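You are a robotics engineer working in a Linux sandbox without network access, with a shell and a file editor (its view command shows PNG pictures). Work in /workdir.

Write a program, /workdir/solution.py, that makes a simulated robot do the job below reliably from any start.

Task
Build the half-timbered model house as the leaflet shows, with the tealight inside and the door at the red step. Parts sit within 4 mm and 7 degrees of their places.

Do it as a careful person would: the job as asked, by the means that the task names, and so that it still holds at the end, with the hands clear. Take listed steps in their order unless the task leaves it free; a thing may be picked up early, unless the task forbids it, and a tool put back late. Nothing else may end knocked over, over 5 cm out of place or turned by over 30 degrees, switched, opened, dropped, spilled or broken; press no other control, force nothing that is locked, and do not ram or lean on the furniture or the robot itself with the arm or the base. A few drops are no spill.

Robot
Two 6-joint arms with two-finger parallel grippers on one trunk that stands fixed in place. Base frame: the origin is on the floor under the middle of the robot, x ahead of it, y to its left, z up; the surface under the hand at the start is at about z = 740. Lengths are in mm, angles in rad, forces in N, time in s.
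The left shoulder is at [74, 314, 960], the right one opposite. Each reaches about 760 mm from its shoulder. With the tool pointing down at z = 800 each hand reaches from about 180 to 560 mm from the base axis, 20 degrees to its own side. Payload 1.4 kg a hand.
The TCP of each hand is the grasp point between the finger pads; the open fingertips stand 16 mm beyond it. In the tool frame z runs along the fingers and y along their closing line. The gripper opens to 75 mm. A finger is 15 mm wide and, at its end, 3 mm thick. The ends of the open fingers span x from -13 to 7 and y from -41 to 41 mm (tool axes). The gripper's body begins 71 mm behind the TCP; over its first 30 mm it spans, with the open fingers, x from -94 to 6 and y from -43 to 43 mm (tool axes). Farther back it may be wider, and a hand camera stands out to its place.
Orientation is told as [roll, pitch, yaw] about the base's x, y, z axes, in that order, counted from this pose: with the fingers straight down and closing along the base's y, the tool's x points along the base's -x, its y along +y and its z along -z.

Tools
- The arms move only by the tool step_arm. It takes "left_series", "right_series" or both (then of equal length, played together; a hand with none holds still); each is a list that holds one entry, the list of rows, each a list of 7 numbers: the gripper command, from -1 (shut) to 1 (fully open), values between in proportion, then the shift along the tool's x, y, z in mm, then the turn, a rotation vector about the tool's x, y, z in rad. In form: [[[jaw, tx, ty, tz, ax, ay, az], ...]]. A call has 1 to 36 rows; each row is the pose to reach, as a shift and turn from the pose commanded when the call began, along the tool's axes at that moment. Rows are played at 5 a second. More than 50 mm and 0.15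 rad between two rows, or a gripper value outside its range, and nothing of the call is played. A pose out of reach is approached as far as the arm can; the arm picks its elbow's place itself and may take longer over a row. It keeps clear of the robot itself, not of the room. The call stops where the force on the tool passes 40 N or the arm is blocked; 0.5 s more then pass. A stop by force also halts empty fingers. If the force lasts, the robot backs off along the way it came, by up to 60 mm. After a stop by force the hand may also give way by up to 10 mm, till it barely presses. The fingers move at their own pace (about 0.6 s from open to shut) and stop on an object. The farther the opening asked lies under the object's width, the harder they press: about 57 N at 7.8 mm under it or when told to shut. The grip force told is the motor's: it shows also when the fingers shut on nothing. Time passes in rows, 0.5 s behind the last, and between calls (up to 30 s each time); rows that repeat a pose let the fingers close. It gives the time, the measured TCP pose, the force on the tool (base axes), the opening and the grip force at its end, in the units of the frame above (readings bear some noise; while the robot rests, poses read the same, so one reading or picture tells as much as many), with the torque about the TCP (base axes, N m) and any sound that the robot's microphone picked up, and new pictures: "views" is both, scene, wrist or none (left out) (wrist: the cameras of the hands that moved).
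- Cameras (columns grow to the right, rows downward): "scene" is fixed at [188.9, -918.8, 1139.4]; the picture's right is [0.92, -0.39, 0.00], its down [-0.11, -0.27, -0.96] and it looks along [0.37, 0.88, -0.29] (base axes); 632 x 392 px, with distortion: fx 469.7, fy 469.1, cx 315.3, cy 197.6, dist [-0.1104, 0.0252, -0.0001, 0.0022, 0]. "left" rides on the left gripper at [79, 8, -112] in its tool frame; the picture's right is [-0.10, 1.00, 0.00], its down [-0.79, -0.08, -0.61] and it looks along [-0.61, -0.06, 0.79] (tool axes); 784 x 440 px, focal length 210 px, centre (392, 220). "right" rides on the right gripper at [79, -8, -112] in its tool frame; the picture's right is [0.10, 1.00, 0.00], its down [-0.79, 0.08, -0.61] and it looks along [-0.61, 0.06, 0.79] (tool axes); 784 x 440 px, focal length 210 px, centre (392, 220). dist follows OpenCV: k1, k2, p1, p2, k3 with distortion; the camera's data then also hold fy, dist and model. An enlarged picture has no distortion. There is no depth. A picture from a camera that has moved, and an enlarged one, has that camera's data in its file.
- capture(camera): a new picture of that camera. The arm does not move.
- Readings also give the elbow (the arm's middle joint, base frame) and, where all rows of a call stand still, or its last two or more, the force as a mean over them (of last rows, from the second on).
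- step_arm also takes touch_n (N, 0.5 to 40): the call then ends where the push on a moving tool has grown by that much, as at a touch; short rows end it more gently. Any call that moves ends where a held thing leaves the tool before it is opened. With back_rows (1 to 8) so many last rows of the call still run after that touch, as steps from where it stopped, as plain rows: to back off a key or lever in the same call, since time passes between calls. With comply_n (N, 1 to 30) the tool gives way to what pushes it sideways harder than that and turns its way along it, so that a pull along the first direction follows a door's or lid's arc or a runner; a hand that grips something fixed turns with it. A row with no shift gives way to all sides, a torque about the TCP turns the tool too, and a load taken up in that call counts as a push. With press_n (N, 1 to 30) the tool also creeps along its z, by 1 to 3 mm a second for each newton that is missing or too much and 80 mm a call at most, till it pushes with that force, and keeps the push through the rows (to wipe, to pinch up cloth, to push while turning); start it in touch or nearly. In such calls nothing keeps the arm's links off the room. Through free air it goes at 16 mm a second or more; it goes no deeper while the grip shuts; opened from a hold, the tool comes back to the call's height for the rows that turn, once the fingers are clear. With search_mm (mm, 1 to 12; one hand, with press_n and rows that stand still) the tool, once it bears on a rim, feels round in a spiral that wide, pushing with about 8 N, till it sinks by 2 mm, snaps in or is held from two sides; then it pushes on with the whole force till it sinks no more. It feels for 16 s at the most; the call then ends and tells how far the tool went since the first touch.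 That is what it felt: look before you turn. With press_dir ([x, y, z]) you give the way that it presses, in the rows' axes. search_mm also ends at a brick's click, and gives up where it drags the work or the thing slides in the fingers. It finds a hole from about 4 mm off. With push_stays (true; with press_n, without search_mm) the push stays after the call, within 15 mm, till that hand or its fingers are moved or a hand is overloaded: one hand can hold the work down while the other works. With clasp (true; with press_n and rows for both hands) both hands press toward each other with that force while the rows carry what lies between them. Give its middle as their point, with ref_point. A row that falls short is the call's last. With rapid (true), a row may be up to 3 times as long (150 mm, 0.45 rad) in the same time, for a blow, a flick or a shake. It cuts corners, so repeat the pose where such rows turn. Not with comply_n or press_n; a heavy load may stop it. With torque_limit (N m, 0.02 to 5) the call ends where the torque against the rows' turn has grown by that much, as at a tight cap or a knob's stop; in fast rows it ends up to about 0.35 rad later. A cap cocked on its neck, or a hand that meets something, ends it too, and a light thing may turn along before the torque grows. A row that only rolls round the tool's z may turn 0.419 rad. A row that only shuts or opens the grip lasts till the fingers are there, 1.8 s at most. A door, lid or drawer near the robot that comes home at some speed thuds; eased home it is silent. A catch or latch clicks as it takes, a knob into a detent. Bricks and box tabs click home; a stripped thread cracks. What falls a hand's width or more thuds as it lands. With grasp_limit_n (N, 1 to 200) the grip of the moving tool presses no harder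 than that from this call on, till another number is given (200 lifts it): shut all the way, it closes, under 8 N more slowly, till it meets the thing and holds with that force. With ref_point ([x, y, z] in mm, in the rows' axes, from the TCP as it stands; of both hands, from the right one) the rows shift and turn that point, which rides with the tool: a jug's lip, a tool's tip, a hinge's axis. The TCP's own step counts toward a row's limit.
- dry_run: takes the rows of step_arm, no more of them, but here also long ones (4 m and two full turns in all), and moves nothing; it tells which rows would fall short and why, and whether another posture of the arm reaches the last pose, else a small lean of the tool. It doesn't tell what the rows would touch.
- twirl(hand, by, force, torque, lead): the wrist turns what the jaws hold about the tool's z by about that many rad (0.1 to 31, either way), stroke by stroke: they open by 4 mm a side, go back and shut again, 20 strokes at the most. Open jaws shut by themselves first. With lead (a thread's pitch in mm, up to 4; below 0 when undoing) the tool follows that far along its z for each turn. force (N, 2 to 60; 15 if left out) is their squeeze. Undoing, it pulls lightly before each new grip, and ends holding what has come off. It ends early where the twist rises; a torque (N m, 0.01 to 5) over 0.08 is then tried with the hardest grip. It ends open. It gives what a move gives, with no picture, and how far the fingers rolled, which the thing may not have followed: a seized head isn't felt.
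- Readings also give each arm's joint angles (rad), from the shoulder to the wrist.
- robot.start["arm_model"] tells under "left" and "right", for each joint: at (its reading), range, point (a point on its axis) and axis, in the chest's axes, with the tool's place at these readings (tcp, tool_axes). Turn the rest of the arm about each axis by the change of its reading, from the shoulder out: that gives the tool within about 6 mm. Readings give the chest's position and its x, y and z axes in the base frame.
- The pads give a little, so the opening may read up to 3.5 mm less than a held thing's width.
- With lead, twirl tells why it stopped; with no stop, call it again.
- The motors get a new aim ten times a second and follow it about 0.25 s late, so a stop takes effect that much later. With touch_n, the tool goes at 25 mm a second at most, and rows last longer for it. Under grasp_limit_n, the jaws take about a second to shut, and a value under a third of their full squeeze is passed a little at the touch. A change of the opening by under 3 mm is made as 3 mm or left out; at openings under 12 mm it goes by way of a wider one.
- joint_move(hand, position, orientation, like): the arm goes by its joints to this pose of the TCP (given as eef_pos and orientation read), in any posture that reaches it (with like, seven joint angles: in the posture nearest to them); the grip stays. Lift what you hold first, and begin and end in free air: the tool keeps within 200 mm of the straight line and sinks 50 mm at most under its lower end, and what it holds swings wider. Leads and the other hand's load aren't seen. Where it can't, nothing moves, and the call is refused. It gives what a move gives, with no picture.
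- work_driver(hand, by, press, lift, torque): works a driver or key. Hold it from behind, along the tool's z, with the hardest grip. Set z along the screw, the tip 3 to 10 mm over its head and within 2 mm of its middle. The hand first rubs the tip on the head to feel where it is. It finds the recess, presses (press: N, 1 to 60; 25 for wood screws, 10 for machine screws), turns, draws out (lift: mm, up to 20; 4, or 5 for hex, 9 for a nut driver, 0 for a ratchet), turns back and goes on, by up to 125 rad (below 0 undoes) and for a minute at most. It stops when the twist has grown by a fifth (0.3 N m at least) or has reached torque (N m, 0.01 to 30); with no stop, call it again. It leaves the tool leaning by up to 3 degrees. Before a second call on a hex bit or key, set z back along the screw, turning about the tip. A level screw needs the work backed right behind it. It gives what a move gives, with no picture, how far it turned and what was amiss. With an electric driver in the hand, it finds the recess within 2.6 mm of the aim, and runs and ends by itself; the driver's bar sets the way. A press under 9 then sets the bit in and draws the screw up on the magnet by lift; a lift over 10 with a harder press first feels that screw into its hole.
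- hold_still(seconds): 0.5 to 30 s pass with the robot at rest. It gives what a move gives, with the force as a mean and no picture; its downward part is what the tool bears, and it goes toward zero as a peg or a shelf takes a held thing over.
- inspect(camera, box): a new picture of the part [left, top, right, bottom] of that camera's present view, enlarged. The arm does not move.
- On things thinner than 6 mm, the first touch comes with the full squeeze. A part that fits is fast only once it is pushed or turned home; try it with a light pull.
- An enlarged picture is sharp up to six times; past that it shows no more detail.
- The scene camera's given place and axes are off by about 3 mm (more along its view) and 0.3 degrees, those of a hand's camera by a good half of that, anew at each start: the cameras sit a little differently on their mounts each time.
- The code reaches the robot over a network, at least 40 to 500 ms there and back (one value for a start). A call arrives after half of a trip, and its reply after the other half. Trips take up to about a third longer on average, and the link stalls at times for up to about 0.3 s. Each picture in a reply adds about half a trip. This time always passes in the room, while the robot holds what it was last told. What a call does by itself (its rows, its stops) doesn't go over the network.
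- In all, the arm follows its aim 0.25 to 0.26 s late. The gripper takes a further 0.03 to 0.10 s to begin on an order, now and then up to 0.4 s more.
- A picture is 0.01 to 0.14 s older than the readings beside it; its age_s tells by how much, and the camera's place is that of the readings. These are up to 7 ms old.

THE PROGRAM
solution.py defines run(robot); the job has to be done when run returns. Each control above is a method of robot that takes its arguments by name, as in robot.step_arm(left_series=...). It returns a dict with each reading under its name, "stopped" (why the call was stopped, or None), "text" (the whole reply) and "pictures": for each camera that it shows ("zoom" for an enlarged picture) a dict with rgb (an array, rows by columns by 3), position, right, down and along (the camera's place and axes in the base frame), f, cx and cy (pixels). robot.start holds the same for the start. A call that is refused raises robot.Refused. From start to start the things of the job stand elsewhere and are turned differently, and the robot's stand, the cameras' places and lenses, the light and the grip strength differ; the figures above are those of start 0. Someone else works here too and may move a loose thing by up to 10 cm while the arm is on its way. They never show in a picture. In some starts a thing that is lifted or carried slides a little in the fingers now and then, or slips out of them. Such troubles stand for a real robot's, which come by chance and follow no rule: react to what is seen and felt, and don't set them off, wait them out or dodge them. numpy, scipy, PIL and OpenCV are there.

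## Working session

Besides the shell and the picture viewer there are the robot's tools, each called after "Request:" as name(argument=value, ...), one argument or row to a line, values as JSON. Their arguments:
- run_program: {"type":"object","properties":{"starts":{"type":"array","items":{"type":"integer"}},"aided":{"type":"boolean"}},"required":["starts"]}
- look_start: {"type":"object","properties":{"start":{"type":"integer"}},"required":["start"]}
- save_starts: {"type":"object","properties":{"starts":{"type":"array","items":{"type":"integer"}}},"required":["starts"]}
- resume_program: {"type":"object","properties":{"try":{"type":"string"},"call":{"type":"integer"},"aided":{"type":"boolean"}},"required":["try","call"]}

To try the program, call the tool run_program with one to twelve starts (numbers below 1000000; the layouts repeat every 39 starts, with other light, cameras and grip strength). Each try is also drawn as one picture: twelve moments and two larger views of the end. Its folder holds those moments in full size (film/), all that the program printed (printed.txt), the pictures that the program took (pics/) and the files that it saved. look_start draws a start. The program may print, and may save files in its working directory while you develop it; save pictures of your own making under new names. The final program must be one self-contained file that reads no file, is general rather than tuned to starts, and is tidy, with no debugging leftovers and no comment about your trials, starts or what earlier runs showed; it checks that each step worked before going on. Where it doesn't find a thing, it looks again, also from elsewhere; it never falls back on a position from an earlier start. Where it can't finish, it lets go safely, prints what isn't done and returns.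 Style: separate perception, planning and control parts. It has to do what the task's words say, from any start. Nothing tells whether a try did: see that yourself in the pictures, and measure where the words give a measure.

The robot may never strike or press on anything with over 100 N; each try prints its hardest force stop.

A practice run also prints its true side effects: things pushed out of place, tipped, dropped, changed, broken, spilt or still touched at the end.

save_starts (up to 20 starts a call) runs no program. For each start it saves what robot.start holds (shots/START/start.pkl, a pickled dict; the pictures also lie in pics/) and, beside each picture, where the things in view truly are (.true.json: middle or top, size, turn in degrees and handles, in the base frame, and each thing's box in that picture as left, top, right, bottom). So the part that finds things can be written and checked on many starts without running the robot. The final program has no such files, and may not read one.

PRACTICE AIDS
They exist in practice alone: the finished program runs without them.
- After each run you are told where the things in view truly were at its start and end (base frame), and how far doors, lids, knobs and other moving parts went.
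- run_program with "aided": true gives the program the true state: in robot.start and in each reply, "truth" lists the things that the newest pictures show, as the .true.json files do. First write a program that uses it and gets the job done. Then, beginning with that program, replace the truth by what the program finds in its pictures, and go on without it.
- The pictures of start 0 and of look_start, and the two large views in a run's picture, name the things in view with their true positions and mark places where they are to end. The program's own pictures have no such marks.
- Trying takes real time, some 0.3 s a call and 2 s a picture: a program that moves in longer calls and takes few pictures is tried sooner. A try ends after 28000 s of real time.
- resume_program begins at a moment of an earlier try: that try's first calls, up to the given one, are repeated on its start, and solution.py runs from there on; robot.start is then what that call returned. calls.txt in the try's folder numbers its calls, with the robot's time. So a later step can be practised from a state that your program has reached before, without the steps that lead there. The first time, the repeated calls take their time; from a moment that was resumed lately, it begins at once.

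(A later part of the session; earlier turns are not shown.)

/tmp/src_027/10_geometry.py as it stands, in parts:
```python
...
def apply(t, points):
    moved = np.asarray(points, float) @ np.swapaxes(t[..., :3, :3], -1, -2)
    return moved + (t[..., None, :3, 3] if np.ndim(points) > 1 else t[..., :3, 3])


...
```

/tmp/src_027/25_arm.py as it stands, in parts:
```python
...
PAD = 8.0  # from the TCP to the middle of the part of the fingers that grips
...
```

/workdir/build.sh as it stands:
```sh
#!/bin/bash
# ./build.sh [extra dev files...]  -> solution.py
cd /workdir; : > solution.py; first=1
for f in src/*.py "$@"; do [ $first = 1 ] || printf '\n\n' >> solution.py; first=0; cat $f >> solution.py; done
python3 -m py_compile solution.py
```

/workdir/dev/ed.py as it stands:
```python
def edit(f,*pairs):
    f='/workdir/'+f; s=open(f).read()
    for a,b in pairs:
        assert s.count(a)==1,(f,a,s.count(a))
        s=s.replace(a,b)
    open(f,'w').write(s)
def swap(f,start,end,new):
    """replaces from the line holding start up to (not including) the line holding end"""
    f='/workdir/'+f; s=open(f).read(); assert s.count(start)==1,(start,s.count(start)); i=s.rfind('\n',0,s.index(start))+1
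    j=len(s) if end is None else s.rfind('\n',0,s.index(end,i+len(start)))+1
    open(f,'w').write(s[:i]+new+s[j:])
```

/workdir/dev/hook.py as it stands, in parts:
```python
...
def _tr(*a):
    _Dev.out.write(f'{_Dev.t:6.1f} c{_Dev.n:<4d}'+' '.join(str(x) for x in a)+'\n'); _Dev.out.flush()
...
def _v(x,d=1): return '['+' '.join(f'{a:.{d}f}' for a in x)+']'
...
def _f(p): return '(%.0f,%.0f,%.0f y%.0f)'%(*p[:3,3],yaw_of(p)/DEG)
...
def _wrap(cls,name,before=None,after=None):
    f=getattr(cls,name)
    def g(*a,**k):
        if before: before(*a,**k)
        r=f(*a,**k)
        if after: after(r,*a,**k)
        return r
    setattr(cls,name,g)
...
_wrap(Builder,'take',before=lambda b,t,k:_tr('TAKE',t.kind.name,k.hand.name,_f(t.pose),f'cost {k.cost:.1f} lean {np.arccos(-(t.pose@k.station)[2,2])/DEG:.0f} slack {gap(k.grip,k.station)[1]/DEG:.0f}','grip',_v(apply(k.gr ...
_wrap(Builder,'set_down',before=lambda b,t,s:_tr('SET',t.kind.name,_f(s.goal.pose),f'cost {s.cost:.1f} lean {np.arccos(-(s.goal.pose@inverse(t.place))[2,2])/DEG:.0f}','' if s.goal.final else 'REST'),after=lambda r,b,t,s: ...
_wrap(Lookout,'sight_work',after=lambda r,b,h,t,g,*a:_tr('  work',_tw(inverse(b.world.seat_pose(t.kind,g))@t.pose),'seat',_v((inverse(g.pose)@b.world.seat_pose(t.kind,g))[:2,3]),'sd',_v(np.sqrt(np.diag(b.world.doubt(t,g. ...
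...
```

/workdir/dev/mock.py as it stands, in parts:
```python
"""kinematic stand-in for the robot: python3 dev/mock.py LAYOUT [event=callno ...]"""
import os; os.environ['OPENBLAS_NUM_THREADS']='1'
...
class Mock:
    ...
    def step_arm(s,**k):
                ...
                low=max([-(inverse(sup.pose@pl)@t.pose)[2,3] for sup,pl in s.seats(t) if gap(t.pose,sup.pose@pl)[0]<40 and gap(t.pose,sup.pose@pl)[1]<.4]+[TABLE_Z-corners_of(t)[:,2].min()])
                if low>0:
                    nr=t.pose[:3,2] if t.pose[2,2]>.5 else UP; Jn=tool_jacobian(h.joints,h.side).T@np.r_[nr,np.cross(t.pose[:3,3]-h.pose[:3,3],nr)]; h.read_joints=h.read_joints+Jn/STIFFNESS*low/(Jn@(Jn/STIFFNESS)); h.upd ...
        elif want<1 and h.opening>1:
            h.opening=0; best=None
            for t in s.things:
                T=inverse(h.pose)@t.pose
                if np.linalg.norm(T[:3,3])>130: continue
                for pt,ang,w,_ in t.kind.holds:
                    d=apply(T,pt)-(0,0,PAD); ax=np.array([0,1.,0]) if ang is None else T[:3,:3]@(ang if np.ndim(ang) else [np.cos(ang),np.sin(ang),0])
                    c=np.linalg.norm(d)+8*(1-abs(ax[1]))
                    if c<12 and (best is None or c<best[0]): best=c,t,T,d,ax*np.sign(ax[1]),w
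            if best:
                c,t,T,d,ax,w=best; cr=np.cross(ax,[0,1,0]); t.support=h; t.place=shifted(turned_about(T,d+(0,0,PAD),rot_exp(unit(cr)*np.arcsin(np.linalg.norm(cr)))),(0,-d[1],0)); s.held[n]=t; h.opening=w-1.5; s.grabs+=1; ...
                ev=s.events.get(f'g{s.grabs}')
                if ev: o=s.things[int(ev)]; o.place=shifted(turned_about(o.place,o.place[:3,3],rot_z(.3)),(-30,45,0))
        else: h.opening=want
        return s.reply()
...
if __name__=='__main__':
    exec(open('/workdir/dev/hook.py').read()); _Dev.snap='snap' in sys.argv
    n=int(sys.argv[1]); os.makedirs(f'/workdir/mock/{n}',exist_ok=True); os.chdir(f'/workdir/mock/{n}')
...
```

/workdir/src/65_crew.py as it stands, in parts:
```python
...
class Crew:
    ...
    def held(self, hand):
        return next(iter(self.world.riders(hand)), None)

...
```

```bash
cd /workdir && python3 - <<'E'
exec(open('/workdir/dev/ed.py').read())
edit('dev/mock.py',
("for pt,ang,w,_ in t.kind.holds:","for pt,ang,w,_ in list(t.kind.holds)+[(np.array(p)@np.round(t.kind.falls[0]),np.array([np.cos(a),np.sin(a),0])@np.round(t.kind.falls[0]),w,c) for p,a,w,c in t.kind.fallen_holds]:"),
("c,t,T,d,ax,w=best; ","c,t,T,d,ax,w=best; s.held={k:v for k,v in s.held.items() if v is not t}; "))
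edit('dev/hook.py',
("_wrap(Builder,'set_down'","_wrap(Builder,'pass_on',before=lambda b,t,k:_tr('TAKE OVER',t.kind.name,k.hand.name,_f(k.held_out),f'cost {k.cost:.1f}','grip',_v(apply(k.grip,(0,0,PAD)))))\n_wrap(Builder,'set_down'"))
E
./build.sh; (timeout 560 python3 dev/mock.py 8 g15m2=drop > /tmp/m1.txt 2>&1 & timeout 560 python3 dev/mock.py 36 g17m2=drop > /tmp/m2.txt 2>&1; wait); tail -n 3 /tmp/m1.txt /tmp/m2.txt; for n in 8 36; do grep -E "SHOVE|TAKE|SET|PRINT|SEARCH|FOUND|STOPPED|DONE" mock/$n/trace.txt | cut -c1-150 | grep -E "gable|ridge|PRINT|STOP"; done
```

```text
==> /tmp/m1.txt <==
built 20 t 1126 pics 215 cpu 159 844s right arm stopped: the held thing left the tool. | 1126s The house is built.
truly on plinth: 20

==> /tmp/m2.txt <==
built 20 t 1029 pics 209 cpu 182 777s right arm stopped: the held thing left the tool. | 833s Setback: there is no way to build the ridge beam in. | 1029s The house is built.
truly on plinth: 20
 818.7 c487 TAKE gable right (361,-523,740 y146) cost 0.2 lean 10 slack 0 grip [0.0 0.0 50.0] cpu 103
 838.9 c496 SET gable (270,-54,857 y11) cost 0.1 lean 10 
 844.3 c497 STOPPED the held thing left the tool
 844.3 c497 PRINT Setback: the right arm stopped: the held thing left the tool.
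 844.3 c497 SEARCH gable (381,-196,925 y-76)
 853.5 c504 FOUND gable (390,-231,751 y104) up [-1.0 -0.0 -0.1]
 853.5 c504 TAKE gable right (365,-402,740 y79) cost 0.3 lean 20 slack 0 grip [0.0 0.0 50.0] cpu 107
 865.7 c511 SET gable (417,-24,857 y-169) cost 0.3 lean 20 
 891.7 c526 DONE gable [-0.1 -0.0 -0.0][0.0 0.1 0.0]
 891.7 c526 TAKE gable right (390,-231,751 y104) cost 3.2 lean 6 slack 0 grip [-12.7 45.0 6.0] cpu 120
 909.3 c534 TAKE OVER gable left (401,69,1096 y112) cost 5.3 grip [0.0 0.0 58.0]
 928.5 c543 SET gable (270,-54,857 y11) cost 0.1 lean 30 
 955.7 c559 DONE gable [0.0 0.0 -0.0][0.0 -0.1 0.1]
 955.7 c559 TAKE ridge beam left (578,17,746 y-83) cost 0.9 lean 40 slack 0 grip [0.0 0.0 12.0] cpu 129
 973.7 c569 SET ridge beam (344,-39,923 y11) cost 0.3 lean 40 
 994.7 c583 DONE ridge beam [-0.1 -0.1 -0.1][-0.4 0.0 0.0]
1125.5 c659 PRINT The house is built.
 665.9 c423 TAKE gable right (288,-450,740 y-63) cost 0.2 lean 10 slack 0 grip [0.0 0.0 50.0] cpu 97
 682.3 c431 SET gable (303,-38,857 y-4) cost 0.1 lean 10 
 706.5 c446 DONE gable [0.0 -0.0 0.0][0.0 -0.0 -0.0]
 706.5 c446 TAKE gable right (492,-519,740 y168) cost 0.3 lean 20 slack 0 grip [0.0 0.0 50.0] cpu 105
 728.5 c457 SET gable (453,-49,857 y-4) cost 0.2 lean 20 
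 756.5 c473 DONE gable [0.1 -0.0 0.0][0.0 -0.1 0.0]
 756.5 c473 TAKE ridge beam right (609,-89,746 y-129) cost 0.5 lean 30 slack 0 grip [0.0 0.0 12.0] cpu 112
 773.1 c483 SET ridge beam (378,-43,923 y176) cost 0.2 lean 30 
 777.3 c484 STOPPED the held thing left the tool
 777.3 c484 PRINT Setback: the right arm stopped: the held thing left the tool.
 777.3 c484 SEARCH ridge beam (378,-45,958 y176)
 832.7 c513 FOUND ridge beam (234,-147,747 y-4) up [-0.0 1.0 0.0]
 832.7 c513 PRINT Setback: there is no way to build the ridge beam in.
 832.7 c513 TAKE ridge beam right (234,-147,747 y-4) cost 7.1 lean 20 slack 15 grip [55.0 5.7 8.0] cpu 155
 851.1 c521 TAKE OVER ridge beam left (273,33,1065 y-59) cost 10.5 grip [0.0 0.0 12.0]
 874.7 c531 SET ridge beam (378,-43,923 y176) cost 0.3 lean 20 
 900.7 c547 DONE ridge beam [0.0 0.2 0.0][0.1 0.0 -0.0]
1028.9 c622 PRINT The house is built.
```

```bash
cd /workdir && ls && wc -l src/*.py && ls runs | tail -n 20
```

```text
__pycache__
build.sh
cache
dev
mock
mont.py
pics
runs
shots
solution.py
src
start0
v
    17 src/00_head.py
   268 src/10_geometry.py
   262 src/20_parts.py
    99 src/25_arm.py
   217 src/30_vision.py
   156 src/35_search.py
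   229 src/40_world.py
   218 src/45_sight.py
    70 src/47_ground.py
   172 src/50_room.py
   443 src/55_plan.py
   267 src/56_shove.py
   124 src/57_site.py
    61 src/58_move.py
   183 src/60_control.py
    78 src/65_crew.py
   204 src/68_lookout.py
   249 src/70_skills.py
   132 src/80_job.py
  3449 total
025_start178
025_start180
025_start182
025_start183
025_start188
025_start189
025_start191
026_start183
027_start195
027_start196
027_start197
027_start201
027_start202
027_start204
027_start206
027_start209
027_start211
027_start212
027_start216
027_start218
```

```bash
cd /workdir && cat src/58_move.py && cat src/80_job.py
```

```text
# ======================================================================
# Planning: passing a fallen part from hand to hand, and the choice of the next move
# ======================================================================

HANDING_ZONE = np.array([[260.0, -90.0, 1000.0], [460.0, 90.0, 1130.0]])
HANDING_LEG = 110.0  # about how far each hand has to draw back to be clear of the other


class Handing:
    """One hand picks a fallen part up and holds it out; the other takes it over by a proper hold."""

    def __init__(self, planner, thing, picking, place, grip, width, cost):
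        self.thing, self.picking, self.held_out = thing, picking, place @ picking.grip
        self.hand, self.grip, self.station, self.width = planner.world.other(picking.hand), grip, grip, width
        part, tool = Body(thing.kind.hull, place), place @ grip
        self.approach = empty_leg(planner.room_beside(self.hand, thing, self.held_out, picking.width), part, tool, [(width + 26, 0.0)])
        self.retreat = empty_leg(planner.room_beside(picking.hand, thing, tool, width), part, self.held_out, [(picking.width + 20, 0.0)])
        self.cost = cost + picking.cost + self.approach.cost + self.retreat.cost


def handings_after(planner, thing, picking):
    """Some ways to go on from picking a part up."""
    def costs_for(hand, tools):
        return posture_costs(hand, tools) + posture_costs(hand, tools @ pose((0, 0, -HANDING_LEG)))

    grips, count = grips_for(thing.kind), 30000
    places = pose(planner.rng.uniform(*HANDING_ZONE, (count, 3)), Rotation.random(count, planner.rng).as_matrix())
    giving = costs_for(picking.hand, places @ picking.grip)
    best, numbers = np.argsort(giving)[:3000], np.flatnonzero(grips.usual)
    costs = costs_for(planner.world.other(picking.hand), places[best, None] @ grips.tools[numbers])
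    costs += giving[best, None] + grips.costs[numbers]
    for i, k in zip(*np.unravel_index(np.array(planner.shortlist(costs.ravel(), 18), int), costs.shape)):
        yield Handing(planner, thing, picking, places[best[i]], grips.tools[numbers[k]], grips.widths[numbers[k]], costs[i, k])


def plan_handing(planner, thing):
    """A way to get a proper hold on a part that has fallen over; None if there is none."""
    if not thing.kind.fallen_holds or thing.pose[2, 2] > 0.9:
        return None
    pickings = [each.check(number) for each in planner.takings(thing) for number in np.flatnonzero(np.isfinite(each.narrowed()))]
    best = None
    for picking in sorted(pickings, key=lambda each: each.cost)[:8]:
        for handing in handings_after(planner, thing, picking):
            if handing.cost < (best.cost if best else np.inf):
                best = handing
        if best and best.cost < picking.cost + 3:
            break
    return best


def plan_move(planner, things, goals):
    """The next move toward having one of some like parts at one of the goals; None if there is none."""
    for allowance in (0.0, TIGHT_ALLOWANCE):
        planner.allowance = allowance
        if transfer := planner.next_transfer(things, goals):
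            return transfer.taking.cost > AWKWARD and plan_fetch(planner, transfer.thing) or transfer
        plans = plan_handing, functools.partial(plan_fetch, stuck=True), plan_raking, plan_unblocking
        moves = (plan(planner, thing) for plan in plans for thing in things)
        if move := next(filter(None, moves), None):
            return move
    return None
# ======================================================================
# The job: the leaflet's steps in their order, and what to do when one goes wrong
# ======================================================================

MOST_SITE_STEPS, MOST_STROKES = 16, 8
MOST_STEPS, MOST_SETBACKS = 30, 10  # for one part


class Job:
    def __init__(self, robot):
        self.crew = Crew(robot)
        self.world, self.planner = self.crew.world, self.crew.planner
        self.lookout = Lookout(self.crew)
        self.builder = Builder(self.crew, self.lookout)
        self.plinth, self.setbacks = self.world.things[0], 0
        self.goals = [(kind, Goal(self.plinth, place, kind.depth, True)) for step in LEAFLET for kind, place in step]

    def open_goals(self):
        filled = [(thing.kind, thing.seat.place) for thing in self.world.things if thing.built]
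        return [(kind, goal) for kind, goal in self.goals
                if not any(other is kind and gap(place, goal.place)[0] < 1 for other, place in filled)]

    def attempt(self, step, *arguments):
        """Does a step; after trouble, finds out where things are."""
        lost = None
        try:
            return step(*arguments)
        except Trouble as trouble:
            print(f"Setback: {trouble}.")
            self.setbacks += 1
            if isinstance(trouble, Missing):
                lost = trouble.thing
        for hand in self.world.hands:
            if (held := self.crew.held(hand)) and not self.builder.has_grip(hand):
                lost = held
            elif held is lost:
                lost = None
        return lost and self.attempt(self.lookout.search, lost)

    def take(self, thing, taking):
        with self.crew.noting_snags(taking.hand, thing.pose @ taking.station):
            self.builder.take(thing, taking)

    def set_down(self, thing, setting):
        with self.crew.noting_snags(setting.hand, setting.goal.pose @ setting.grip):
            self.builder.set_down(thing, setting)

    def carry_out(self, move):
        if isinstance(move, Shove):
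            self.builder.shove(move)
        elif isinstance(move, Raking):
            self.take(move.post, move.taking)
            for _ in range(MOST_STROKES):
                if not (shove := plan_fetch(self.planner, move.thing, Pusher(move.taking.hand, move.post.kind, move.post.place))):
                    break
                self.builder.shove(shove)
                self.builder.check_grip(move.taking.hand)
        elif isinstance(move, Handing):
            self.take(move.thing, move.picking)
            with self.crew.noting_snags(move.hand, move.held_out @ inverse(move.picking.grip) @ move.grip):
                self.builder.pass_on(move.thing, move)
        else:
            self.take(move.thing, move.taking)
            self.set_down(move.thing, move.setting)

    def put_away(self, goals=()):
        """Sets down a part that is still in a hand: at one of the goals, or else on a rest. Tells whether there was one."""
        for hand in self.world.hands:
            if thing := self.crew.held(hand):
                standing = self.planner.standing()
                choices = [[each for kind, goal in goals if kind is thing.kind for each in goal.variants(kind)],
                           self.planner.rests_for(thing, standing),
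                           *(self.planner.table_rests(thing.kind, standing, turn) for turn in (*thing.kind.falls, np.eye(3)))]
                settings = (self.planner.setting_for(hand, thing, each) for each in choices[np.clip(thing.fumbles - 2, 0, 2):])
                if not (setting := next(filter(None, settings), None)):
                    raise Trouble(f"there is no way to set the {thing.kind.name} down")
                self.set_down(thing, setting)
                return True
        return False

    def bring_plinth_nearer(self):
        """Does the next move toward a site where the arms reach the whole house; tells whether it is there."""
        if not self.plinth.known:
            raise Missing(self.plinth)
        if self.put_away():
            return False
        move, site = plan_site(self.planner, self.plinth)
        self.crew.choose_waiting(site)
        if move:
            self.carry_out(move)
        return move is None

    def advance(self, kind, goals):
        """Does the next move toward having a part of this kind built in."""
        if self.put_away([(kind, goal) for goal in goals]):
            return
        things = [thing for thing in self.world.things if thing.kind is kind and not thing.built]
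        for thing in [self.plinth] + things:
            if not thing.known:
                raise Missing(base_of(thing))
        if not (move := plan_move(self.planner, things, goals)):
            raise Trouble(f"there is no way to build the {kind.name} in")
        self.carry_out(move)

    def build(self):
        for _ in range(MOST_SITE_STEPS):
            if self.attempt(self.bring_plinth_nearer):
                break
        steps, least = 0, np.inf
        while left := self.open_goals():
            if len(left) < least:
                steps, self.setbacks, least = 0, 0, len(left)
            if steps >= MOST_STEPS or self.setbacks >= MOST_SETBACKS:
                break
            kind, steps = left[0][0], steps + 1
            self.attempt(self.advance, kind, [goal for each, goal in left if each is kind])

    def finish(self):
        for _ in range(4):
            self.attempt(self.put_away)
        for hand in self.world.hands:
            self.attempt(self.crew.step_aside, hand)
        left = self.open_goals()
        print("Not built in: " + ", ".join(kind.name for kind, _ in left) + "." if left else "The house is built.")


def run(robot):
    cv2.setNumThreads(1)
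    job = Job(robot)
    job.lookout.survey()
    job.build()
    job.finish()
```

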